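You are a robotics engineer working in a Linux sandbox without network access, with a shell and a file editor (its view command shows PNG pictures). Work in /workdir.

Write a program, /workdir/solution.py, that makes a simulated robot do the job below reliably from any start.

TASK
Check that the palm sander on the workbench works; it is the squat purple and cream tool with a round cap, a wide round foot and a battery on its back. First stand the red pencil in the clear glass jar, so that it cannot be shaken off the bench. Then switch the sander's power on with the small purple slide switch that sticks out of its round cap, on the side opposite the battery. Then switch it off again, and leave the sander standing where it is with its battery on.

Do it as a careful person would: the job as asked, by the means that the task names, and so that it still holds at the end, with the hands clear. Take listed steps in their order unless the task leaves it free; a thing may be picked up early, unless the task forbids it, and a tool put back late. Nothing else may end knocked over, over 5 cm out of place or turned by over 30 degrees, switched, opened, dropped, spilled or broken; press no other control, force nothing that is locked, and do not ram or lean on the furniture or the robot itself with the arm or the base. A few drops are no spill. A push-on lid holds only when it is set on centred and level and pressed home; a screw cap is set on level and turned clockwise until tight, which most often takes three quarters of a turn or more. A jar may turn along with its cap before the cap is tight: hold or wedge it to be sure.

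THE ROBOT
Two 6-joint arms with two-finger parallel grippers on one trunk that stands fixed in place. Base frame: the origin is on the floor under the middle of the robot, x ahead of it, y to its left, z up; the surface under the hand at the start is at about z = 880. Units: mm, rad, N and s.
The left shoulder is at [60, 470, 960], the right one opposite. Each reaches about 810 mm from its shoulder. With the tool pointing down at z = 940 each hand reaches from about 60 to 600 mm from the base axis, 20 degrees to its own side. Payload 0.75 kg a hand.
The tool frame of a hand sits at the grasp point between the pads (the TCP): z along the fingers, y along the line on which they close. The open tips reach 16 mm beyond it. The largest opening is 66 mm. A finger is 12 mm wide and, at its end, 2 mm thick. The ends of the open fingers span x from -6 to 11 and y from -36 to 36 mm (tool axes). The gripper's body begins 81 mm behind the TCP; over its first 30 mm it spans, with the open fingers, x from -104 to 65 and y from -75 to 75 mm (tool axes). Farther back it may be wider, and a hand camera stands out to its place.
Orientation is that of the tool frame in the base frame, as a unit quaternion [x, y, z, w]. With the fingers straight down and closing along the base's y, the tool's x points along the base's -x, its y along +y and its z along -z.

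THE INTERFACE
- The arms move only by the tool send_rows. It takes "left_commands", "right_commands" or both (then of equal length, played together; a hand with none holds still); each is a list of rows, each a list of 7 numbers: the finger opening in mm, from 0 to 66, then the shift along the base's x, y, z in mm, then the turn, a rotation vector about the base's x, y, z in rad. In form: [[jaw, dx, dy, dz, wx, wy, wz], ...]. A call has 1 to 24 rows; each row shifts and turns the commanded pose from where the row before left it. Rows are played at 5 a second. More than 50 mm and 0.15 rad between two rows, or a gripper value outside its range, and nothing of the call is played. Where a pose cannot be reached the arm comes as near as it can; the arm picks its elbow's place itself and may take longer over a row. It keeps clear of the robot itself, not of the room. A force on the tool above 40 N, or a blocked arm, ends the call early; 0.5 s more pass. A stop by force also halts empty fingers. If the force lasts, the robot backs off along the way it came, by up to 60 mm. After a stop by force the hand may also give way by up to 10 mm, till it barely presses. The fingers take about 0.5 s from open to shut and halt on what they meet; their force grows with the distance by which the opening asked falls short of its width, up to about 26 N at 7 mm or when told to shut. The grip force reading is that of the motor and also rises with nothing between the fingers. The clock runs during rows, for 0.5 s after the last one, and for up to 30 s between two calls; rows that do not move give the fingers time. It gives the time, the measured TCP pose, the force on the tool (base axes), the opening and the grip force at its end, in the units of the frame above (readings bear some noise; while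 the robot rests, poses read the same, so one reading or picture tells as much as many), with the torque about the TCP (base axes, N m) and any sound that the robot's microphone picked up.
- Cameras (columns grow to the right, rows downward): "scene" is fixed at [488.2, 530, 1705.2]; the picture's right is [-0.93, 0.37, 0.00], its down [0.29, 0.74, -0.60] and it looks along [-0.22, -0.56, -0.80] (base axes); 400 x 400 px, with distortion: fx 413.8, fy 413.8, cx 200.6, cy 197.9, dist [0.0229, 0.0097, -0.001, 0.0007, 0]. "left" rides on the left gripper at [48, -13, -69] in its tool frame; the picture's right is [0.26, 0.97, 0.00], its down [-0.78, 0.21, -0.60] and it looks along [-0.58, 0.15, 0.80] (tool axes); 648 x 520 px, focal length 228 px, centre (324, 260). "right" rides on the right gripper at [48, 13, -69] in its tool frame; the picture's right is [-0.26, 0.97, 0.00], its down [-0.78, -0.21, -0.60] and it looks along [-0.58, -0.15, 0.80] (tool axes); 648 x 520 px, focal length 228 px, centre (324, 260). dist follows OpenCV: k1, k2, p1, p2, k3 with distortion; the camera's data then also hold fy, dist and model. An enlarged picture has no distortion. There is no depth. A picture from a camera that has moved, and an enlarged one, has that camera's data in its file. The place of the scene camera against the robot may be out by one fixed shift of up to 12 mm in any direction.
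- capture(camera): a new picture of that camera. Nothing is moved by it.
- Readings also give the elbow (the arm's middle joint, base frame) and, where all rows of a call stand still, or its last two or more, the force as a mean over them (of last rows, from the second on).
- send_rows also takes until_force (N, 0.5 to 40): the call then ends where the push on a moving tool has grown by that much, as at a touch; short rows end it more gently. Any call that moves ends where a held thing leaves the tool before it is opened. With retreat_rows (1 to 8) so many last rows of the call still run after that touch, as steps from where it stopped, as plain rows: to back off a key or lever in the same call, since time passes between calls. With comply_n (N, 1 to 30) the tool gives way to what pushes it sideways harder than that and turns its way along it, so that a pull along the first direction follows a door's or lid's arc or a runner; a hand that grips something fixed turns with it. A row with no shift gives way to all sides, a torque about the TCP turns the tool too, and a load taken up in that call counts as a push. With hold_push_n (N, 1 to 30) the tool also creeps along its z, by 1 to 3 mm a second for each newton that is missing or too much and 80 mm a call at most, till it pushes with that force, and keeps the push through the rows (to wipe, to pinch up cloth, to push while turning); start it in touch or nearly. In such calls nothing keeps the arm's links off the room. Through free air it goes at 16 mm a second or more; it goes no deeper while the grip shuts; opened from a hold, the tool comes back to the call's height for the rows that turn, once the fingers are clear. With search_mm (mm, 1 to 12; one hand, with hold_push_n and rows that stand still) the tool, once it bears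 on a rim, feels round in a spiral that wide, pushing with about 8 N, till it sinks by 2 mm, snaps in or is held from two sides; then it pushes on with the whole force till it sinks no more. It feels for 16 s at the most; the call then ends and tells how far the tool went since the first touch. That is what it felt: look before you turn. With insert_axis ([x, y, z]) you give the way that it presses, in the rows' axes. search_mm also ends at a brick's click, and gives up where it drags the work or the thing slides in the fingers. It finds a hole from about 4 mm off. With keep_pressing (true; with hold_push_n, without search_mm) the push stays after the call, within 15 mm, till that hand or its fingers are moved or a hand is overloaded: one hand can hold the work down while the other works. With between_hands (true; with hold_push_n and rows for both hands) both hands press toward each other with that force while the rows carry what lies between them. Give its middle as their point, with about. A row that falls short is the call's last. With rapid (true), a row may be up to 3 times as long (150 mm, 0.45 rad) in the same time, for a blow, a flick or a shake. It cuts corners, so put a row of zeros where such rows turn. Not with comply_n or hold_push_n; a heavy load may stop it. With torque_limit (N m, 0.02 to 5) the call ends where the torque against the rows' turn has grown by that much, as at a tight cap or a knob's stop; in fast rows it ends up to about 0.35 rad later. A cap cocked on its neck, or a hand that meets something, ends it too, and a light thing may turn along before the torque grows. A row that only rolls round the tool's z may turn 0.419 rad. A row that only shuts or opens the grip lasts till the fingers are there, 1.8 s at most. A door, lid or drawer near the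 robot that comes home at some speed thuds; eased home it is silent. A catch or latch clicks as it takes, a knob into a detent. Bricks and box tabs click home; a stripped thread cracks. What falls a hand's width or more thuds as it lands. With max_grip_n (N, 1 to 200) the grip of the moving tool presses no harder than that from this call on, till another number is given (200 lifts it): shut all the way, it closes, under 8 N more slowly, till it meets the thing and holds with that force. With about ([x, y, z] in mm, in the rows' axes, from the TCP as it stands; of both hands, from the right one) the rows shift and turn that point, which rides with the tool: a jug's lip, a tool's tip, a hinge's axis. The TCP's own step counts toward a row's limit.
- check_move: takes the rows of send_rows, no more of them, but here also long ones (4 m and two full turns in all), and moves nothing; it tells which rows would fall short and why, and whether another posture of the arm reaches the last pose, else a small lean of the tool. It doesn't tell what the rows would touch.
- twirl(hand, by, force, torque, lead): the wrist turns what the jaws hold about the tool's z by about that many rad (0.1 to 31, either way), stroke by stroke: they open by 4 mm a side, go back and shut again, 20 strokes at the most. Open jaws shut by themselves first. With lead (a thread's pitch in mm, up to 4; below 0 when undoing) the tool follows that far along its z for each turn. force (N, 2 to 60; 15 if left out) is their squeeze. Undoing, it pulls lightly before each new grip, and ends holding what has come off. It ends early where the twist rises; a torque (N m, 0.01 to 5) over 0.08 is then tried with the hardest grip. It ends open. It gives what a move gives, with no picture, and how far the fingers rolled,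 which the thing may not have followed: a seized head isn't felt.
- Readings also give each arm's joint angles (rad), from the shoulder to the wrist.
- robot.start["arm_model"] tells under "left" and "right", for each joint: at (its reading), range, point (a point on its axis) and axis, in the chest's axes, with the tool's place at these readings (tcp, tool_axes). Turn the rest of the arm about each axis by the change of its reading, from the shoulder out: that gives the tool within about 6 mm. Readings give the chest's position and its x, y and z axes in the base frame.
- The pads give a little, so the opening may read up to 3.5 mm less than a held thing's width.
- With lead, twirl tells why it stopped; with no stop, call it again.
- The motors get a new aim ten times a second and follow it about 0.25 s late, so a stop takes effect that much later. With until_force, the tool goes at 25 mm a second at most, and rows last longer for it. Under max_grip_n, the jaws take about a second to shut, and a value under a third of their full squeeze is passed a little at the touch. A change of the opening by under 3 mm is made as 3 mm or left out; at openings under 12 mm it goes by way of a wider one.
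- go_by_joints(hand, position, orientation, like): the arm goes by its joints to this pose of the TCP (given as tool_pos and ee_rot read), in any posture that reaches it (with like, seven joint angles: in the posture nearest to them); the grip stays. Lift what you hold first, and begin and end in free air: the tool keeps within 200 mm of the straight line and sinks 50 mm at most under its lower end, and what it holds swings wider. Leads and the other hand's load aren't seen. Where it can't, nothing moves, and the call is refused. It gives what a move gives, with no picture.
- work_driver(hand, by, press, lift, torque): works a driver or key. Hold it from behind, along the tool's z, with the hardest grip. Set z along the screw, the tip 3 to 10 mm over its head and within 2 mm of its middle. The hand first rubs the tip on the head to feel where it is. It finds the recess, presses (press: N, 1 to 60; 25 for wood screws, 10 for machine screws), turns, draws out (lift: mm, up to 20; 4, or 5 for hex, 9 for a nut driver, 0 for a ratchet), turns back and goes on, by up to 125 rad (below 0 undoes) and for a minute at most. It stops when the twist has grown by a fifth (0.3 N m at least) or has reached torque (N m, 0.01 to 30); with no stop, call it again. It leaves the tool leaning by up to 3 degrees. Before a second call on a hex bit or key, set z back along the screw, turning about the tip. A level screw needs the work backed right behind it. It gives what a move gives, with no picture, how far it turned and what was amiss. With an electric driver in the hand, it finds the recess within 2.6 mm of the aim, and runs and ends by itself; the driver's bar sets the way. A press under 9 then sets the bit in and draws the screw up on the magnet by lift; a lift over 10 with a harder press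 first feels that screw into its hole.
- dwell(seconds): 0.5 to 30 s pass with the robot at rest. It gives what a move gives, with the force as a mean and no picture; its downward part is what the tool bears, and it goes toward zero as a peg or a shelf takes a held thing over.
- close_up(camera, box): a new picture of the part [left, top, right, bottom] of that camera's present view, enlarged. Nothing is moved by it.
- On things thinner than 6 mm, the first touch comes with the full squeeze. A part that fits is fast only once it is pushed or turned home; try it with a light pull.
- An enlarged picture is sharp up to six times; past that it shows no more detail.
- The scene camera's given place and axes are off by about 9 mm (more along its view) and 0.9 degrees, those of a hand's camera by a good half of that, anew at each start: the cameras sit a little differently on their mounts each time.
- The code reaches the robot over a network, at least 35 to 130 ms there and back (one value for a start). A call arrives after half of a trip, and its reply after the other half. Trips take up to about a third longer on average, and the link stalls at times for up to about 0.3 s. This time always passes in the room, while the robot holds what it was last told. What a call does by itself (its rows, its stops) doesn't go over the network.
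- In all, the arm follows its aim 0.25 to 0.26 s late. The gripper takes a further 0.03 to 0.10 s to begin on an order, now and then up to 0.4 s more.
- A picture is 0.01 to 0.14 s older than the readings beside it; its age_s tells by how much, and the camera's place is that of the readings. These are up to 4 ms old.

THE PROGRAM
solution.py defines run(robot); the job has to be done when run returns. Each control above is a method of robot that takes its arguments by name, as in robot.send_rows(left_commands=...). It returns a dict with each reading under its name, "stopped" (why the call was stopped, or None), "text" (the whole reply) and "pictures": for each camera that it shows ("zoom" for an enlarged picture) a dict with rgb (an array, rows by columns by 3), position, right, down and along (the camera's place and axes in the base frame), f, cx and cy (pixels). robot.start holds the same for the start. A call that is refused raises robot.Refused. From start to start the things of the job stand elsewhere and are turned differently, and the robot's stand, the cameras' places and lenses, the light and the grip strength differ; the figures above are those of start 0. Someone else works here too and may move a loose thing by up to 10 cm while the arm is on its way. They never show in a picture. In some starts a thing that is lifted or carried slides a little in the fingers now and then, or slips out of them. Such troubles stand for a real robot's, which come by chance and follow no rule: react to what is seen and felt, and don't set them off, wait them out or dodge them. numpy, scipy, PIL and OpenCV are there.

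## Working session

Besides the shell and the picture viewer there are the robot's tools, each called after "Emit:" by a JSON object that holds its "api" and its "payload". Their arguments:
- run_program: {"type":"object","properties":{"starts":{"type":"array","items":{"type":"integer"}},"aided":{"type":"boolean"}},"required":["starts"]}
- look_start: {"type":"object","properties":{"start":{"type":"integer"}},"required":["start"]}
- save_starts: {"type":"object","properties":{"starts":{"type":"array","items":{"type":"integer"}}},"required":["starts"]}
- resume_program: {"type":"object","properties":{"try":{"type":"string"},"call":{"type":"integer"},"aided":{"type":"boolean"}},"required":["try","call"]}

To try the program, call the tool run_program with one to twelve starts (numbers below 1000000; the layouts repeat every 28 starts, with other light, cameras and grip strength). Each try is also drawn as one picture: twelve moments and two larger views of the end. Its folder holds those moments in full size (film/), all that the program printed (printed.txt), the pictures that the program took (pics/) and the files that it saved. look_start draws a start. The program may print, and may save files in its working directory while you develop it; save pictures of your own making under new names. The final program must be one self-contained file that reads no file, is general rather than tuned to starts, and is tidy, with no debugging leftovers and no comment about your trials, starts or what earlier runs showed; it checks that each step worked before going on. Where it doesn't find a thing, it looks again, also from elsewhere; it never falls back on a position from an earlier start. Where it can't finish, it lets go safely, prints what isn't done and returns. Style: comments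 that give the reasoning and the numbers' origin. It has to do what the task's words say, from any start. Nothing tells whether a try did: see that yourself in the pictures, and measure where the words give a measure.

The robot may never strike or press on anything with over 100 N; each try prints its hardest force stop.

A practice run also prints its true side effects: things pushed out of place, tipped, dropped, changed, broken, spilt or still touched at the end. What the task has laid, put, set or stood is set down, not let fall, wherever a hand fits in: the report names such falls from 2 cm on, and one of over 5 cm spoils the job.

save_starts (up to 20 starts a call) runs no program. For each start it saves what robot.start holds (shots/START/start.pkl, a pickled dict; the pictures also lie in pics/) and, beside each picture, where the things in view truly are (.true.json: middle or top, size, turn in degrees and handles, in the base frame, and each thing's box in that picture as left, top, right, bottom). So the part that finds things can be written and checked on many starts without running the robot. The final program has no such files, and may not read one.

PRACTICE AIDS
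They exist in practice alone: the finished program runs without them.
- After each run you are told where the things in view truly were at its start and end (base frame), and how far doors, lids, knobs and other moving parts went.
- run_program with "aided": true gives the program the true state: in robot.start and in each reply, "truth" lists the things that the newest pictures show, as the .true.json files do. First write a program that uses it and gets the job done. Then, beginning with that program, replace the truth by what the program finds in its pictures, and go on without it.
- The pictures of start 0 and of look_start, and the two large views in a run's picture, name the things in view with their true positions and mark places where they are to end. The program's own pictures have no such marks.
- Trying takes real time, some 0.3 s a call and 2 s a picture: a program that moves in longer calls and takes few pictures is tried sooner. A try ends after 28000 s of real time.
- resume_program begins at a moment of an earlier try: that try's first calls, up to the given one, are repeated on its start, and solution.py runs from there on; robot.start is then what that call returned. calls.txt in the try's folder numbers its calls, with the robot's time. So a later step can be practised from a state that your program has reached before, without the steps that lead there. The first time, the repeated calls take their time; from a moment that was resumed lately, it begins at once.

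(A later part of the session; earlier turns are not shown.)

View /workdir/pics/m.png

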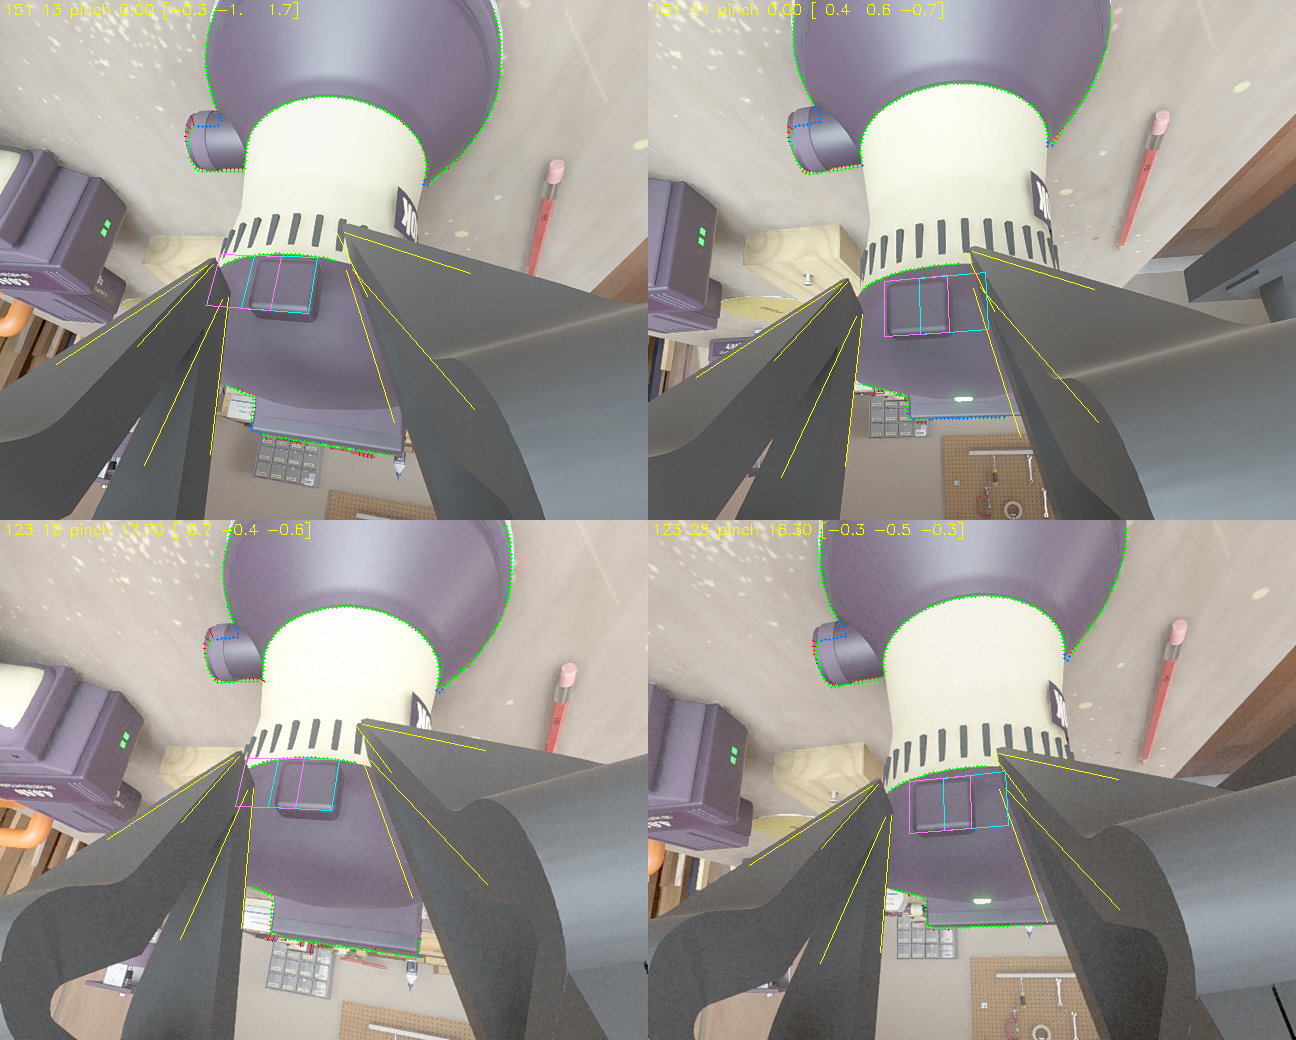

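```bash
cd /workdir/dev; cat m0_doc.py m1_geom.py m2_arm.py
```

```text
"""Check a palm sander: stand the red pencil in the glass jar, then switch the sander on
and off again with the slide switch on its cap.

A hand's camera finds sander, jar and pencil by their colour and outline. The arm on the
jar's side pinches the pencil and lowers it to the jar's floor, while the other hand's
camera watches from two sides. Then a hand pinches the switch and slides it over and back;
the power lamp on the cap tells whether that worked. Units are mm, rad and N.
"""

import itertools

import cv2
import numpy as np
from scipy.ndimage import map_coordinates
from scipy.optimize import least_squares
from scipy.spatial.transform import Rotation

UP = np.array([0.0, 0.0, 1.0])
BENCH = 880.0  # height of the bench top, from the robot's description


class Trouble(Exception):
    """A step could not be done, or could not be seen to have worked."""


# ---------------------------------------------------------------- geometry


def unit(v):
    v = np.asarray(v, float)
    return v / np.linalg.norm(v, axis=-1, keepdims=True)


def rot(vector):
    return Rotation.from_rotvec(np.array(vector, float)).as_matrix()


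def rotvec(matrix):
    return Rotation.from_matrix(matrix).as_rotvec()


def heading(angle):
    return np.array([np.cos(angle), np.sin(angle), 0.0])


def bearing(v):
    return float(np.arctan2(v[1], v[0]))


def wrap(angle):
    return (angle + np.pi) % (2 * np.pi) - np.pi


class Pose:
    """A rigid placing: calling it maps points from its own frame outward."""

    def __init__(self, p=(0, 0, 0), R=np.eye(3)):
        self.p, self.R = np.array(p, float), np.array(R, float)

    def __call__(self, points):
        return np.asarray(points, float) @ self.R.T + self.p

    def __matmul__(self, other):
        return Pose(self(other.p), self.R @ other.R)

    def inverse(self):
        return Pose(-self.R.T @ self.p, self.R.T)

    def shifted(self, by):
        return Pose(self.p + by, self.R)

    def toward(self, other, share):
        turn = rotvec(other.R @ self.R.T)
        return Pose(self.p + share * (other.p - self.p), rot(share * turn) @ self.R)

    def gap(self, other):
        """Distance (mm) and angle (rad) to another pose."""
        return np.linalg.norm(other.p - self.p), np.linalg.norm(rotvec(other.R @ self.R.T))


def turn_about(point, vector):
    return Pose(point - rot(vector) @ point, rot(vector))


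def hand_facing(forward, lean):
    """Tool axes with the hand camera looking along `forward` (a level direction)
    and the fingers leaning `lean` rad from straight down toward it."""
    z = np.sin(lean) * forward - np.cos(lean) * UP
    y = np.cross(UP, forward)
    return np.column_stack([np.cross(y, z), y, z])


def rings(profile, count=72):
    """Points on the solid of revolution with these (radius, height) corners."""
    a = np.linspace(0, 2 * np.pi, count, endpoint=False)
    return np.concatenate([np.column_stack([r * np.cos(a), r * np.sin(a), np.full(count, z)])
                           for r, z in profile])


def corners(low, high):
    return np.array([[x, y, z] for x in (low[0], high[0]) for y in (low[1], high[1])
                     for z in (low[2], high[2])], float)


# ---------------------------------------------------------------- pictures


class View:
    """A picture with its pinhole camera; lens distortion is taken out first."""

    def __init__(self, picture):
        self.f = np.array([picture["f"], picture.get("fy", picture["f"])], float)
        self.c = np.array([picture["cx"], picture["cy"]], float)
        self.rgb = np.ascontiguousarray(picture["rgb"])
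        if np.any(picture.get("dist", 0)):
            K = np.array([[self.f[0], 0, self.c[0]], [0, self.f[1], self.c[1]], [0, 0, 1]])
            self.rgb = cv2.undistort(self.rgb, K, np.array(picture["dist"], float))
        self.size = np.array(self.rgb.shape[1::-1])
        axes = np.column_stack([picture["right"], picture["down"], picture["along"]])
        self.pose = Pose(picture["position"], Rotation.from_matrix(axes).as_matrix())
        # Logarithms make colour a difference between channels, whatever the light;
        # adding 6 keeps the grain of near-black pixels from counting as colour.
        smooth = cv2.GaussianBlur(self.rgb.astype(np.float32), (0, 0), 0.8)
        r, g, b = np.moveaxis(np.log(smooth + 6), -1, 0)
        self.shade = g
        self.red = np.minimum(r - g, r - b) - np.maximum(g - b, 0)  # pencil 1, floor 0.3
        self.purple = (r + b) / 2 - g - np.abs(r - b) / 4           # sander 0.2, wood 0
        self.hidden = np.zeros(g.shape, np.uint8)                   # by the hand's own fingers

    def depth(self, points):
        return (np.asarray(points, float) - self.pose.p) @ self.pose.R[:, 2]

    def pixel(self, points):
        local = (np.asarray(points, float) - self.pose.p) @ self.pose.R
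        return local[..., :2] / np.maximum(local[..., 2:], 1.0) * self.f + self.c

    def ray(self, pixels):
        xy = (np.asarray(pixels, float) - self.c) / self.f
        return unit(np.concatenate([xy, np.ones(xy.shape[:-1] + (1,))], -1) @ self.pose.R.T)

    def at_height(self, pixels, z):
        ray = self.ray(pixels)
        return self.pose.p + ray * (z - self.pose.p[2]) / np.minimum(ray[..., 2:], -1e-3)

    def grain(self, point):
        """The size of a pixel at this point, in mm."""
        return self.depth(point) / self.f[0]

    def shows(self, pixels, margin=0):
        within = np.all((pixels >= margin) & (pixels <= self.size - 1 - margin), axis=-1)
        return within & (sample(self.hidden, pixels, order=0) == 0)

    def on_plane(self, image, plane, reach):
        """The image redrawn on a pose's xy plane from -reach to reach, one pixel a mm,
        rows along x; 0 where the camera sees nothing."""
        steps = np.arange(-reach, reach + 1)
        points = plane(np.stack(np.meshgrid(steps, steps, 0, indexing="ij"), -1)[:, :, 0])
        pixels = self.pixel(points).astype(np.float32)
        return cv2.remap(image, pixels, None, cv2.INTER_LINEAR) * self.shows(pixels)

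    def filled(self, points):
        """Mask of the convex hull of these points."""
        mask = np.zeros(self.rgb.shape[:2], np.uint8)
        hull = cv2.convexHull(np.clip(self.pixel(points), -3000, 3000).astype(np.float32))
        return cv2.fillConvexPoly(mask, np.round(hull * 16).astype(np.int32), 1, shift=4) > 0


def sample(image, pixels, order=1):
    return map_coordinates(image, [pixels[..., 1], pixels[..., 0]], order=order, mode="nearest")


# ---------------------------------------------------------------- the arms


# Balls that enclose a gripper (tool frame): fingers, rail, camera, side housing, motor.
HAND_BALLS = np.array([[3, 0, 0, 25], [0, 0, -40, 45], [0, 45, -87, 35], [0, -45, -87, 35],
                       [54, 0, -77, 30], [-80, 0, -110, 40], [0, 0, -130, 40], [0, 0, -180, 40]])


def between(balls, others):
    """The least gap between two sets of balls."""
    apart = np.linalg.norm(balls[:, None, :3] - others[:, :3], axis=2)
    return np.min(apart - balls[:, 3:] - others[:, 3])


class Chain:
    """Forward and inverse kinematics from robot.start["arm_model"]."""

    WEIGHT = np.array([1, 1, 1, 200, 200, 200.0])  # 1 rad counts as the hand's length

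    def __init__(self, start, side):
        model = start["arm_model"][side]
        chest = Pose(start["chest position"], np.array(start["chest axes"], float).T)
        self.used = [i for i, axis in enumerate(model["axis"]) if np.any(axis)]
        self.at = np.array(model["at"])[self.used]
        self.low, self.high = np.array(model["range"])[self.used].T
        self.points = chest(np.array(model["point"])[self.used])
        self.axes = unit(np.array(model["axis"])[self.used] @ chest.R.T)
        tool_axes = Rotation.from_matrix(np.array(model["tool_axes"]).T).as_matrix()
        self.tool = chest @ Pose(model["tcp"], tool_axes)
        self.shoulder, elbow, wrist = self.points[[1, 2, 4]]
        self.sign = np.sign(self.shoulder[1])  # mirrors y for the right arm
        upper, fore = elbow - self.shoulder, wrist - elbow
        self.span = np.linalg.norm(upper) + np.linalg.norm(fore)
        # The elbow stays 0.1 rad short of straight; once past that, a solver finds no way back.
        self.low[2] = self.at[2] - np.arccos(unit(upper) @ unit(fore)) + 0.1
        self.hand_length = np.linalg.norm(self.tool.p - wrist)

    def forward(self, q):
        """The tool's pose, and a point and an axis for each joint."""
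        link, points, axes = Pose(), [], []
        turns = rot(self.axes * (q - self.at)[:, None])
        for point, axis, turn in zip(self.points, self.axes, turns):
            points.append(link(point))
            axes.append(link.R @ axis)
            link = link @ Pose(point - turn @ point, turn)
        return link @ self.tool, np.array(points), np.array(axes)

    def inverse(self, goal, q, rounds=30):
        """Damped least squares from q: the joint angles and the miss in mm."""
        for _ in range(rounds):
            tool, points, axes = self.forward(q)
            miss = np.r_[goal.p - tool.p, rotvec(goal.R @ tool.R.T)] * self.WEIGHT
            if np.linalg.norm(miss) < 0.02:
                break
            J = np.vstack([np.cross(axes, tool.p - points).T, axes.T]) * self.WEIGHT[:, None]
            step = np.linalg.solve(J.T @ J + 16 * np.eye(6), J.T @ miss)
            q = np.clip(q + step * min(1, 0.5 / np.abs(step).max()), self.low, self.high)
        return q, np.linalg.norm(miss)

    def path(self, start, end):
        """Postures along an even turn of all joints, inside a row's 50 mm and 0.15 rad."""
        poses = [self.forward(q)[0] for q in np.linspace(start, end, 13)]
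        steps = np.array([a.gap(b) for a, b in zip(poses, poses[1:])]) / [35, 0.12]
        count = int(max(12 * steps.max(), np.abs(end - start).max() / 0.12)) + 2
        return np.linspace(start, end, count)[1:]

    def balls(self, q):
        """Balls (x, y, z, radius) that enclose the arm, the two fingers' first."""
        tool, joints, _ = self.forward(q)
        links = np.concatenate([np.linspace(joints[4], joints[2], 6),
                                np.linspace(joints[2], joints[1], 5)])
        return np.r_[np.c_[tool(HAND_BALLS[:, :3]), HAND_BALLS[:, 3]],
                     np.c_[links, np.full(len(links), 55)]]

    def ease(self, q):
        """How far (rad) a posture is from a joint's stop, a straight elbow or a
        straight wrist; near the last two a small step needs a large joint turn."""
        return min(np.min(q - self.low), np.min(self.high - q), q[4] - 0.25)

    def posture(self, goal):
        """Joint angles for a pose with elbow up and wrist bent down, or None."""
        wrist = goal([0, 0, -self.hand_length])
        if np.linalg.norm(wrist - self.shoulder) > self.span:
            return None
        q = np.array([self.at[0], 0.0, 1.3, 0.0, 1.3, 0.0])
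        tool, points, axes = self.forward(q)
        swing = bearing(wrist - points[1]) - bearing(points[4] - points[1])
        q[0] += wrap(swing) * axes[0][2]
        tool, points, axes = self.forward(q)
        rolled = tool.R.T @ rot(np.cross(goal.R[:, 2], tool.R[:, 2])) @ goal.R
        q[5] = bearing(rolled[:, 0]) * (axes[5] @ tool.R[:, 2])
        for roll in (q[5], -q[5]):
            found, miss = self.inverse(goal, np.clip(np.r_[q[:5], roll], self.low, self.high))
            if miss < 0.5 and self.ease(found) > 0.12 and abs(found[3]) < 2.2:
                return found
        return None

    def follow(self, poses):
        """Postures that lead from each of these poses on to the next, or None."""
        postures = [self.posture(poses[0])]
        for pose in poses[1:]:
            if postures[-1] is not None:
                q, miss = self.inverse(pose, postures[-1])
                postures.append(q if miss < 0.5 and self.ease(q) > 0.12 else None)
        return None if postures[-1] is None else postures


class Arm:
    """One arm. Rows are steps of the commanded pose, which no reply tells; so it is
    tracked here, and taken afresh from the readings after each move through free air."""

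    # How far each joint trails its command before it slips (rad): half the play that its
    # friction leaves on a reversal, taken a little low so that it never overshoots.
    DRAG = np.array([0.003, 0.013, 0.008, 0.002, 0.004, 0.002])

    def __init__(self, robot, side):
        self.robot, self.side = robot, side
        self.chain = Chain(robot.start, side)
        self.read(robot.start)
        self.command = self.pose
        self.jaw = 66.0
        self.eye = View(robot.start["pictures"][side])  # the camera, in the tool frame
        self.eye.pose = self.pose.inverse() @ self.eye.pose
        self.mount = Pose()  # mends the camera's given place
        # At rest the hand is ahead of its own shoulder, 300 mm over the bench.
        x, y, _ = self.chain.shoulder
        self.rest = Pose([x + 220, 0.9 * y, BENCH + 300], hand_facing(heading(0), 0))

    def read(self, reply):
        self.reply = reply
        side = self.side
        self.pose = Pose(reply[side + "_tool_pos"],
                         Rotation.from_quat(reply[side + "_ee_rot"]).as_matrix())
        # The pose is read more finely than the joint angles are.
        joints = np.array(reply[side + "_joint angles"])[self.chain.used]
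        self.q = self.chain.inverse(self.pose, joints)[0]
        self.opening = reply[side + "_opening"]

    def play(self, poses, jaw=None, **options):
        """Send one row for each commanded pose. True if nothing stopped it."""
        self.jaw = self.jaw if jaw is None else float(np.clip(jaw, 0, 66))
        for first in range(0, len(poses), 24):  # the most that a call takes
            rows = []
            for pose in poses[first:first + 24]:
                step = np.r_[pose.p - self.command.p, rotvec(pose.R @ self.command.R.T)]
                rows.append([self.jaw] + step.tolist())
                self.command = pose
            self.read(self.robot.send_rows(**{self.side + "_commands": rows}, **options))
            if self.reply["stopped"]:
                note('STOPPED', self.reply['time_s'], self.pose.p, self.reply["stopped"][:70])  # DEV
                self.command = self.pose  # as the robot sets it after a stop
                return False
        return True

    def grip(self, jaw, rows=3, **options):
        return self.play([self.command] * rows, jaw, **options)

    def press(self, force, rows, step=(0, 0, 0), jaw=None, **options):
        """Bear down with about that force, shifting by `step` in each row."""
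        before = self.pose
        poses = [self.command.shifted((i + 1) * np.array(step)) for i in range(rows)]
        done = self.play(poses, jaw, hold_push_n=force, insert_axis=(-UP).tolist(), **options)
        if done:  # The robot has moved its own command down at least as far as the tool sank.
            self.command = self.command.shifted(UP * (self.pose.p[2] - before.p[2]))
        return done

    def go(self, goal, stride=30.0, turn=0.1, jaw=None, **options):
        """Go straight until the *reading* is at the goal: each joint's command leads
        by its drag, the way it has to turn. `stride` is the mm per row (0.2 s)."""
        chain, start = self.chain, self.command
        distance, angle = self.pose.gap(goal)
        target = before = self.q
        for share in np.linspace(0, 1, int(max(distance / 40, angle / 0.2)) + 2)[1:]:
            before = target
            target, miss = chain.inverse(self.pose.toward(goal, share), target)
        if miss > 3:
            raise Trouble("the %s hand cannot reach where it has to go" % self.side)
        lag = np.clip(chain.inverse(start, self.q)[0] - self.q, -self.DRAG / 2, self.DRAG / 2)
        moving = np.abs(target - before) > 0.0007
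        lead = np.where(moving, np.sign(target - before) * self.DRAG, lag)
        end = chain.forward(target + lead)[0]
        distance, angle = start.gap(end)
        count = int(max(distance / stride, angle / turn)) + 1
        poses = [start.toward(end, (i + 1) / count) for i in range(count)]
        if not self.play(poses + [end], jaw, **options):
            return False
        self.command = chain.forward(np.where(moving, self.q, target) + lead)[0]
        return True

    def swing(self, target):
        """Turn all joints evenly to a posture; no wrist can flip on such a way."""
        start = self.chain.inverse(self.command, self.q)[0]
        end = target + np.sign(target - self.q) * self.DRAG
        return self.play([self.chain.forward(q)[0] for q in self.chain.path(start, end)])

    def settle(self, goal, within=0.8, **options):
        """Go to the goal and mend what the soft joints leave over. False if something is
        in the way: each further go would press on it harder, so the last two are taken back."""
        for number in range(5):
            before = self.pose
            if not self.go(goal, **options):
                return False
            distance, angle = self.pose.gap(goal)
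            note('      settle', self.side, self.pose.p - goal.p, np.degrees(angle))  # DEV
            if distance < within and angle < 0.01 + within / 200:
                break
            if number and distance > 12 and self.pose.gap(before)[0] < 0.2 * distance:
                note('BLOCKED')  # DEV
                return self.go(self.pose.shifted(2 * (self.pose.p - goal.p))) and distance < 20
        return True

    def look(self, target, span):
        """An enlarged picture of about `span` mm round a place, or of as much of that
        as the hand's camera sees. Its camera is placed truly against the fingers."""
        eye, local = self.eye, self.pose.inverse()(target)
        size = eye.size * np.clip(span / eye.grain(local) / eye.size[0], 0.2, 1)  # sharp to 6 times
        corner = np.clip(eye.pixel(local) - size / 2, 0, eye.size - size)
        box = [int(v) for v in np.r_[corner, corner + size]]
        reply = self.robot.close_up(camera=self.side, box=box)
        view = View(reply["pictures"]["zoom"])
        view.pose = self.pose @ self.mount @ self.pose.inverse() @ view.pose
        for side in (1, -1):
            view.hidden |= view.filled(self.pose(finger_points(self.opening, side, FINGER[:, 0])))
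        margin = 2 * int(1.5 / view.grain(self.pose(TIP))) + 1
        view.hidden = cv2.dilate(view.hidden, np.ones((margin, margin)))
        LOG.append(dict(side=self.side, pic=reply["pictures"]["zoom"], reply=self.reply, truth=reply.get('truth'), p=view.pose.p, R=view.pose.R, hidden=np.packbits(view.hidden), tag=DEBUG.pop('tag', '')))  # DEV
        note('  look', len(LOG) - 1, LOG[-1]['tag'], self.side, 't', self.reply['time_s'], self.pose.p, 'open', self.opening)  # DEV
        return view

    def find_fingers(self):
        """The camera sits up to 12 mm off its given place, more than the switch stands
        out. So see where the fingers are in its pictures, at two openings."""
        sights = []
        for jaw in (50, 25):  # both leave the tips apart and well inside the picture
            self.grip(jaw)
            DEBUG['tag'] = 'calib'  # DEV
            view = self.look(self.pose(TIP), 115)
            view.pose, view.hidden[:] = self.pose.inverse() @ view.pose, 0
            sights.append((view, self.opening))
        fingers = fit_fingers(sights)
        note('  fingers', DEBUG['fingers'])  # DEV
        if fingers is not None:
            self.mount = fingers.inverse() @ self.mount
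        return fingers is not None
```

```bash
cd /workdir/dev; cat m3_see.py
```

```text
# ---------------------------------------------------------------- shapes
# Sizes in mm. They belong to the things themselves, wherever those stand, and are
# taken from their outlines in close pictures.

PENCIL_LENGTH, PENCIL_RADIUS = 172.0, 4.0
PAINT_LENGTH = 134.0  # the red part; point and eraser take about the same from each end
JAR_RADIUS, JAR_HEIGHT, JAR_FLOOR = 36.0, 108.0, 7.0
RIM_RADIUS = 30.5  # to the middle of the glass at the mouth

TIP = np.array([3.0, 0.0, 16.0])  # between the ends of the fingers, in the tool frame
# Sections of a finger: tool z, from x, to x, and from y, to y beyond half the opening.
FINGER = np.array([[16, -2, 8, 0, 1.6], [-20, -14.5, 15.1, 3.3, 17.7],
                   [-48, -25, 26, 6, 25], [-74, -18, 20, 8, 27]])

# The sander's frame: origin under the middle of the foot, x toward the switch, z up.
# Its convex parts, each with whether it is purple (else cream).
CAP = rings([(35.8, 105.9), (41.8, 115), (42.3, 122), (40.4, 130), (36.6, 134.6),
             (20, 139.7), (0, 142)])
BATTERY = np.concatenate([corners((-58.7, -35.2, 38), (-88, 35.2, 148)),
                          corners((-97, -35.2, 38), (-88, 35.2, 144.5)),
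                          corners((-100.4, -35.2, 38), (-88, 35.2, 136)),
                          corners((-47, -33, 40), (-88, 33, 131))])
SANDER = [(rings([(61.5, 1.6), (61.5, 9), (59.2, 14.1), (35.6, 45.8), (36.1, 47.3)]), True),
          (rings([(9.6, 38), (9.6, 65)], 24)[:, [0, 2, 1]] + 33 * UP, True),  # dust port
          (rings([(36.1, 47.3), (34.1, 63.5)]), False),
          (rings([(34.1, 63.5), (35.5, 105.9)]), False),
          (corners((-47, -32, 42), (-24, 32, 122)), False),                   # battery's seat
          (CAP, True), (BATTERY, True)]
# The switch is 16 mm wide, spans z = 114 to 128 and stands out to x = 49.
SWITCH_Y = {False: -4.4, True: 4.6}  # its middle when off and when on
LAMP_HEIGHT = 141.0  # it sits in the middle of the cap


def finger_points(opening, side, depths):
    """The four corners of a finger's section at each of these tool z."""
    x0, x1, y0, y1 = (np.interp(-np.asarray(depths), -FINGER[:, 0], c) for c in FINGER.T[1:])
    return np.concatenate([np.column_stack([x, side * (opening / 2 + y), depths])
                           for x in (x0, x1) for y in (y0, y1)])


# ---------------------------------------------------------------- fitting outlines


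def paint(view, pose, parts):
    """Which part shows in each pixel (0 for none, else its place in the list that is
    returned too, counted from 1). Parts are drawn from the farthest to the nearest."""
    far = [-np.linalg.norm(pose(points.mean(0)) - view.pose.p) for points, _ in parts]
    parts = [parts[i] for i in np.argsort(far)]
    labels = np.zeros(view.shade.shape, np.uint8)
    for label, (points, _) in enumerate(parts, 1):
        labels[view.filled(pose(points))] = label
    return labels, parts


def square_to(directions):
    return unit(directions)[..., ::-1] * [1, -1]


def outline(view, pose, parts):
    """Model points on the visible borders of the marked parts, with the picture
    direction that leads out of the marked colour there."""
    labels, parts = paint(view, pose, parts)
    marks = np.array([False] + [marked for _, marked in parts])
    found, normals = [], []
    for label, (points, marked) in enumerate(parts, 1):
        pixels = view.pixel(pose(points))
        hull = cv2.convexHull(pixels.astype(np.float32), returnPoints=False)[:, 0]
        hull = np.r_[hull, hull[0]]
        sides = np.diff(pixels[hull], axis=0)
        run = np.r_[0, np.cumsum(np.linalg.norm(sides, axis=1))]
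        stops = np.linspace(0, run[-1], int(np.clip(run[-1] / 4, 20, 400)), endpoint=False)
        dense = np.column_stack([np.interp(stops, run, c) for c in points[hull].T])
        at = view.pixel(pose(dense))
        normal = square_to(sides[np.searchsorted(run, stops, "right") - 1])
        inner, outer = (sample(labels, at + d * normal, order=0) for d in (-3, 3))
        keep = view.shows(at, 6) & (inner == label) & (outer < label) & (marks[outer] != marked)
        found.append(dense[keep])
        normals.append(normal[keep] * (1 if marked else -1))
    return np.concatenate(found), np.concatenate(normals)


def strongest(steps, signal, weight, reach, least):
    """For each row the step at which the signal peaks, near ones preferred; nan where
    it stays under `least`. A parabola through the neighbours places it finely."""
    merit = signal * weight * np.exp(-0.5 * (steps / reach) ** 2)
    rows, best = np.arange(len(signal)), np.clip(merit.argmax(1), 1, len(steps) - 2)
    a, b, c = (signal[rows, best + k] for k in (-1, 0, 1))
    fine = np.clip(0.5 * (a - c) / np.minimum(a - 2 * b + c, -1e-6), -1, 1)
    return np.where(merit.max(1) > least, steps[best] + fine * (steps[1] - steps[0]), np.nan)


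def trace_edges(view, mark, pose, points, normals, reach):
    """How far (pixels) along each normal the marked, darker colour really ends."""
    steps = np.arange(-reach - 4, reach + 4.1, 0.5)
    line = view.pixel(pose(points))[:, None] + steps[:, None] * normals[:, None]
    light, marked = sample(np.exp(view.shade), line), sample(mark, line)
    rise, leaves = light[:, 9:-7] - light[:, 7:-9], marked[:, :-16] * (1 - marked[:, 16:])
    return view, points, normals, strongest(steps[8:-8], rise, leaves, reach, 4)  # above the grain


def fit_pose(trace, start, doubt, reaches):
    """Move a pose until a model's outline lies on what the pictures show.

    trace(pose, reach) gives for each picture: its view, model points on the outline,
    their normals in the picture, and how far along these the outline is seen.
    doubt is how far the start may be out in shift (mm) and turn (rad).
    Returns the pose and the share of the outline that the pictures confirm."""
    def placed(x):
        return Pose(start.p + x[:3], rot(x[3:]) @ start.R)

    def misses(x):
        pose = placed(x)
        return np.concatenate([np.sum((view.pixel(pose(points)) - pixels) * normals, axis=1)
                               for view, points, pixels, normals in seen])

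    x = np.zeros(6)
    for reach in reaches:
        seen, total = [], 0
        for view, points, normals, offsets in trace(placed(x), reach):
            pixels = view.pixel(placed(x)(points)) + offsets[:, None] * normals
            ok, total = np.isfinite(offsets), total + len(points)
            seen.append((view, points[ok], pixels[ok], normals[ok]))
        scale = max(reach / 5, 0.5)
        x = least_squares(lambda x: np.r_[misses(x), scale * x / doubt], x, loss="cauchy",
                          f_scale=scale, x_scale=[1, 1, 1, 0.01, 0.01, 0.01], max_nfev=15).x
    # A model that is mostly out of view is not confirmed by the little that shows.
    return placed(x), np.sum(np.abs(misses(x)) < 1.3) / max(total, 60)


def ramp(values, low, high):
    return np.clip((values - low) / (high - low), 0, 1)


def summits(score, least, count):
    """Places of the highest local maxima."""
    places = np.argwhere((score == cv2.dilate(score, np.ones((15, 15)))) & (score > least))
    return places[np.argsort(-score[tuple(places.T)])][:count]


def upright(thing):
    """Within 10 degrees, which is the camera's error and some room for the fit's own."""
    return thing.R[2, 2] > np.cos(np.radians(10))


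def levelling(view, thing):
    """A camera is read up to 6 degrees wrong. This is the move that mends that, by
    turning it until a thing stands upright and lifting it until that is on the bench."""
    mend = turn_about(view.pose.p, np.cross(thing.R[:, 2], UP))
    return mend.shifted((BENCH - mend(thing.p)[2]) * UP)


# ---------------------------------------------------------------- the fingers


def fit_fingers(sights):
    """Where the fingers truly lie in the tool frame that the camera's data assume, or
    None. sights: (view in the tool frame, opening); the fingers must stand out dark."""
    def trace(pose, reach):
        for view, opening in sights:
            parts = [(finger_points(opening, side, [16, -20]) - TIP, True) for side in (1, -1)]
            points, normals = outline(view, pose, parts)
            near = points[:, 2] > -26  # the straight, tapered ends
            bench = np.percentile(view.shade, 75)
            dark = 1 - ramp(view.shade, bench - 0.45, bench - 0.25)
            yield trace_edges(view, dark, pose, points[near], normals[near], reach)

    doubt = np.array([5, 5, 5, 0.005, 0.005, 0.005])  # of a hand camera's mount
    reaches = np.array([12, 8, 5, 2.5, 1, 0.5]) / sights[0][0].grain(TIP)
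    pose, share = fit_pose(trace, Pose(TIP), doubt, reaches)
    DEBUG['fingers'] = (round(share, 2), pose.p - TIP, np.degrees(rotvec(pose.R)))  # DEV
    return pose @ Pose(-TIP) if share > 0.8 else None  # against bare bench all of it shows


# ---------------------------------------------------------------- the sander


def fit_sander(view, start, close=False):
    """The sander's pose near `start`, or None if the picture does not bear it out.
    `close` to it the fingers hide too much to tell its attitude, so that is kept."""
    purple = ramp(view.purple, 0.0, 0.06)

    def trace(pose, reach):
        yield trace_edges(view, purple, pose, *outline(view, pose, SANDER), reach)

    doubt = np.array([5, 5, 5, 2e-4, 2e-4, 2e-4] if close else [20, 20, 10, 0.05, 0.05, 0.1])
    pose, share = fit_pose(trace, start, doubt, (10, 6, 4, 3) if close else (20, 14, 10, 6, 4, 3))
    DEBUG['share'] = round(share, 2)  # DEV
    on_bench = abs(pose.p[2] - BENCH) < 45  # 6 degrees of camera error at 430 mm
    return pose if share > 0.5 and on_bench and upright(pose) else None


def find_sander(view, centre):
    """Try each purple patch as large as the cap for it, with the battery on every side
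    in turn. Other purple tools do not have this outline."""
    purple = ramp(view.purple, 0.0, 0.06)
    flat = view.on_plane(purple, Pose(centre + 122 * UP), 330)
    radius = 3 * np.hypot(*np.mgrid[-18:19, -18:19])  # the cap's is 42 mm; steps of 3 will do
    core, band = radius < 38, (radius > 46) & (radius < 54)
    caps = cv2.filter2D(flat[::3, ::3], -1, core / core.sum() - 0.6 * band / band.sum())
    guesses = []
    for place in summits(caps, 0.3, 6):
        for angle in np.radians(np.arange(0, 360, 15)):
            pose = Pose(centre + np.r_[3 * place - 330, 0], rot(angle * UP))
            labels, parts = paint(view, pose, SANDER)
            marked = np.array([False] + [marked for _, marked in parts])[labels]
            inside = marked & (view.hidden == 0)
            around = (cv2.dilate(labels, np.ones((15, 15))) > 0) & ~marked & (view.hidden == 0)
            if inside.any() and around.any():
                guesses.append((purple[inside].mean() - purple[around].mean(), pose))
    guesses.sort(key=lambda guess: -guess[0])
    DEBUG['guess'] = [round(float(g[0]), 2) for g in guesses[:1] + [g for g in guesses if np.linalg.norm(g[1].p - guesses[0][1].p) > 50][:1]]  # DEV
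    fits = (fit_sander(view, pose) for contrast, pose in guesses[:3] if contrast > 0.4)
    return next((pose for pose in fits if pose is not None), None)


def lamp_lit(view, sander):
    """Whether the power lamp is alight: a white spot in a halo of about 55 mm^2 that is
    greener than the cap. Only the cap's crown counts, as the battery shows green too."""
    if not view.shows(view.pixel(sander(rings([(5, LAMP_HEIGHT)])))).all():
        raise Trouble("the sander's lamp is out of sight")
    crown = view.purple[view.filled(sander(rings([(16, LAMP_HEIGHT - 1)])))]
    halo = np.sum(crown < np.median(crown) - 0.2) * view.grain(sander(LAMP_HEIGHT * UP)) ** 2
    DEBUG['glow'] = halo  # DEV
    return halo > 15


# ---------------------------------------------------------------- the jar


def fit_rim(view, start, contrast):
    """The pose of the jar's rim near `start`, and the share of it that shows as a line
    darker than its sides by at least `contrast` (as a logarithm)."""
    ring, grain = rings([(RIM_RADIUS, 0)], 90), view.grain(start.p)
    side = int(2 * max(2.5 / grain, 2))  # half pixels from the line to clear of it

    def trace(pose, reach):
        pixels = view.pixel(pose(ring))
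        normals = square_to(np.roll(pixels, -1, 0) - np.roll(pixels, 1, 0))
        keep = view.shows(pixels)
        steps = np.arange(-int(2 * reach) - side, int(2 * reach) + side + 1) / 2
        shade = sample(view.shade, pixels[keep, None] + steps[:, None] * normals[keep, None])
        dark = np.minimum(shade[:, :-2 * side], shade[:, 2 * side:]) - shade[:, side:-side]
        offsets = strongest(steps[side:-side], dark, 1, reach, contrast)
        yield view, ring[keep], normals[keep], offsets

    reaches = np.maximum(np.array([5, 3.5, 2.5, 2]) / grain, 2)
    return fit_pose(trace, start, np.array([15, 15, 15, 0.04, 0.04, 0.01]), reaches)


def dark_rings(view, centre, reach, least, nods=(0,)):
    """Poses of thin dark rings that would be the rim of a jar within `reach` of a bench
    point, the darkest first. Of clear glass only the rim shows well.
    In a slanting view its size hangs on the camera's tilt, so several `nods` are tried."""
    mouth = centre + JAR_HEIGHT * UP
    width = 2 * int(max(3 / view.grain(mouth), 2)) + 1
    darkness = cv2.morphologyEx(view.shade, cv2.MORPH_BLACKHAT, np.ones((width, width)))
    lines = ramp(darkness, 0.08, 0.4)  # from the wood's grain up to a clear rim
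    off = np.abs(np.hypot(*np.mgrid[-44:45, -44:45]) - RIM_RADIUS)
    ring, beside = off < 2, (off > 7) & (off < 12)
    level_axis = heading(bearing(mouth - view.pose.p) + np.pi / 2)
    found = []
    for nod in nods:
        plane = turn_about(view.pose.p, nod * level_axis) @ Pose(mouth)
        flat = cv2.dilate(view.on_plane(lines, plane, reach + 45), np.ones((3, 3)))
        score = cv2.filter2D(flat, -1, ring / ring.sum() - beside / beside.sum())
        found += [(score[tuple(place)], plane @ Pose(np.r_[place - reach - 45, 0]))
                  for place in summits(score, least, 3)]
    DEBUG['rings'] = sorted([round(float(g[0]), 2) for g in found])[::-1][:4]  # DEV
    return [pose for _, pose in sorted(found, key=lambda guess: -guess[0])[:4]]


def find_jar(view, guesses, contrast):
    """The pose of the middle of the jar's underside under the first of these rings that
    is a level rim, or None."""
    for start in guesses:
        rim, share = fit_rim(view, start, contrast)
        DEBUG.setdefault('jar', []).append((round(float(share), 2), round(start.gap(rim)[0]), round(np.degrees(np.arccos(rim.R[2, 2])))))  # DEV
        near = start.gap(rim)[0] < 0.12 * view.depth(start.p)  # a fit that runs off is no rim
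        if share > 0.5 and near and upright(rim):
            return rim @ Pose(-JAR_HEIGHT * UP)
    return None


# ---------------------------------------------------------------- the pencil


def densest_strip(pixels, width):
    """Which of these pixels lie in the straight strip of that width that holds the most."""
    most, chosen = 0, None
    for angle in np.radians(np.arange(180)):
        aside = pixels @ heading(angle)[:2]
        edges = np.sort(aside)
        counts = np.searchsorted(edges, edges + width) - np.arange(len(edges))
        if counts.max() > most:
            most, edge = counts.max(), edges[counts.argmax()]
            chosen = (aside >= edge) & (aside < edge + width)
    return chosen


def red_streaks(view, broadest=np.inf):
    """Straight red streaks in the picture, largest first, each as its two end pixels, its
    width, and whether each end is clear of other red. Pieces in one line are joined, as
    glints and the jar's rim cut it; what is over `broadest` pixels wide is a thing behind."""
    _, labels, stats, _ = cv2.connectedComponentsWithStats((view.red > 0.5).astype(np.uint8))
    large = np.flatnonzero(stats[1:, cv2.CC_STAT_AREA] >= 12) + 1
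    pixels = np.argwhere(np.isin(labels, large))[:, ::-1]
    owner = labels[pixels[:, 1], pixels[:, 0]]
    streaks = []
    for label in large[np.argsort(-stats[large, cv2.CC_STAT_AREA])][:8]:
        members = owner == label
        if members.sum() < 12:
            continue
        owner[members] = 0
        members[members] = densest_strip(pixels[members], broadest)
        for _ in range(3):
            middle = pixels[members].mean(0)
            _, spread, axes = np.linalg.svd(pixels[members] - middle, full_matrices=False)
            width = spread[1] * np.sqrt(12 / members.sum()) + 1  # of an evenly filled strip
            run, aside = axes @ (pixels - middle).T
            past = np.abs(run - np.clip(run, run[members].min(), run[members].max()))
            # A piece that mostly lies beside the line is some other red thing.
            in_line = np.bincount(owner, np.abs(aside)) < 0.4 * width * np.bincount(owner)
            members = members | (in_line[owner] & (owner > 0) & (past < 6 * width))
        owner[members] = 0
        if spread[0] > 3 * spread[1]:
            ends = middle + np.outer([run[members].min(), run[members].max()], axes[0])
            beside = np.linalg.norm(pixels[~members] - ends[:, None], axis=2) < 2 * width
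            streaks.append((ends, width, beside.sum(1) < 12))
    return streaks


def find_lying_pencil(view, bench, expected=None):
    """The two ends of the pencil on the bench, or None. Its length is known, so it is
    enough that one end of its paint is in plain sight. Where it is `expected`, any part
    of the paint will do, for fingers, sander or a glint may hide the rest."""
    found = []
    for pixels, width, _ in red_streaks(view):
        ends = view.at_height(pixels, BENCH + PENCIL_RADIUS)
        length, along = np.linalg.norm(ends[1] - ends[0]), unit(ends[1] - ends[0])
        # The paint is 134 by 8 mm; blur and the camera's tilt may stretch both.
        shortest = 45 if expected is None else 25
        if not (shortest < length < 165 and 4 < width * view.grain(ends.mean(0)) < 16):
            continue
        beyond = ends + np.outer([-4, 4], along)
        plain = view.shows(view.pixel(beyond)) & ~bench.hides(view.pose.p, beyond)
        DEBUG['pencil'] = (round(length), plain)  # DEV
        runs = np.array([PAINT_LENGTH / 2, length - PAINT_LENGTH / 2])  # from ends[0] to the middle
        if plain.sum() == 1 or length > 120:
            run = runs[plain].mean() if plain.any() else runs.mean()
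        elif expected is not None:
            run = np.clip((expected.mean(0) - ends[0]) @ along, runs[1], runs[0])
        else:
            continue
        found.append(ends[0] + np.outer(run + np.array([-0.5, 0.5]) * PENCIL_LENGTH, along))
    if expected is not None:
        found += [ends[::-1] for ends in found]
        found.sort(key=lambda ends: np.linalg.norm(ends - expected))
    return found[0] if found else None
```

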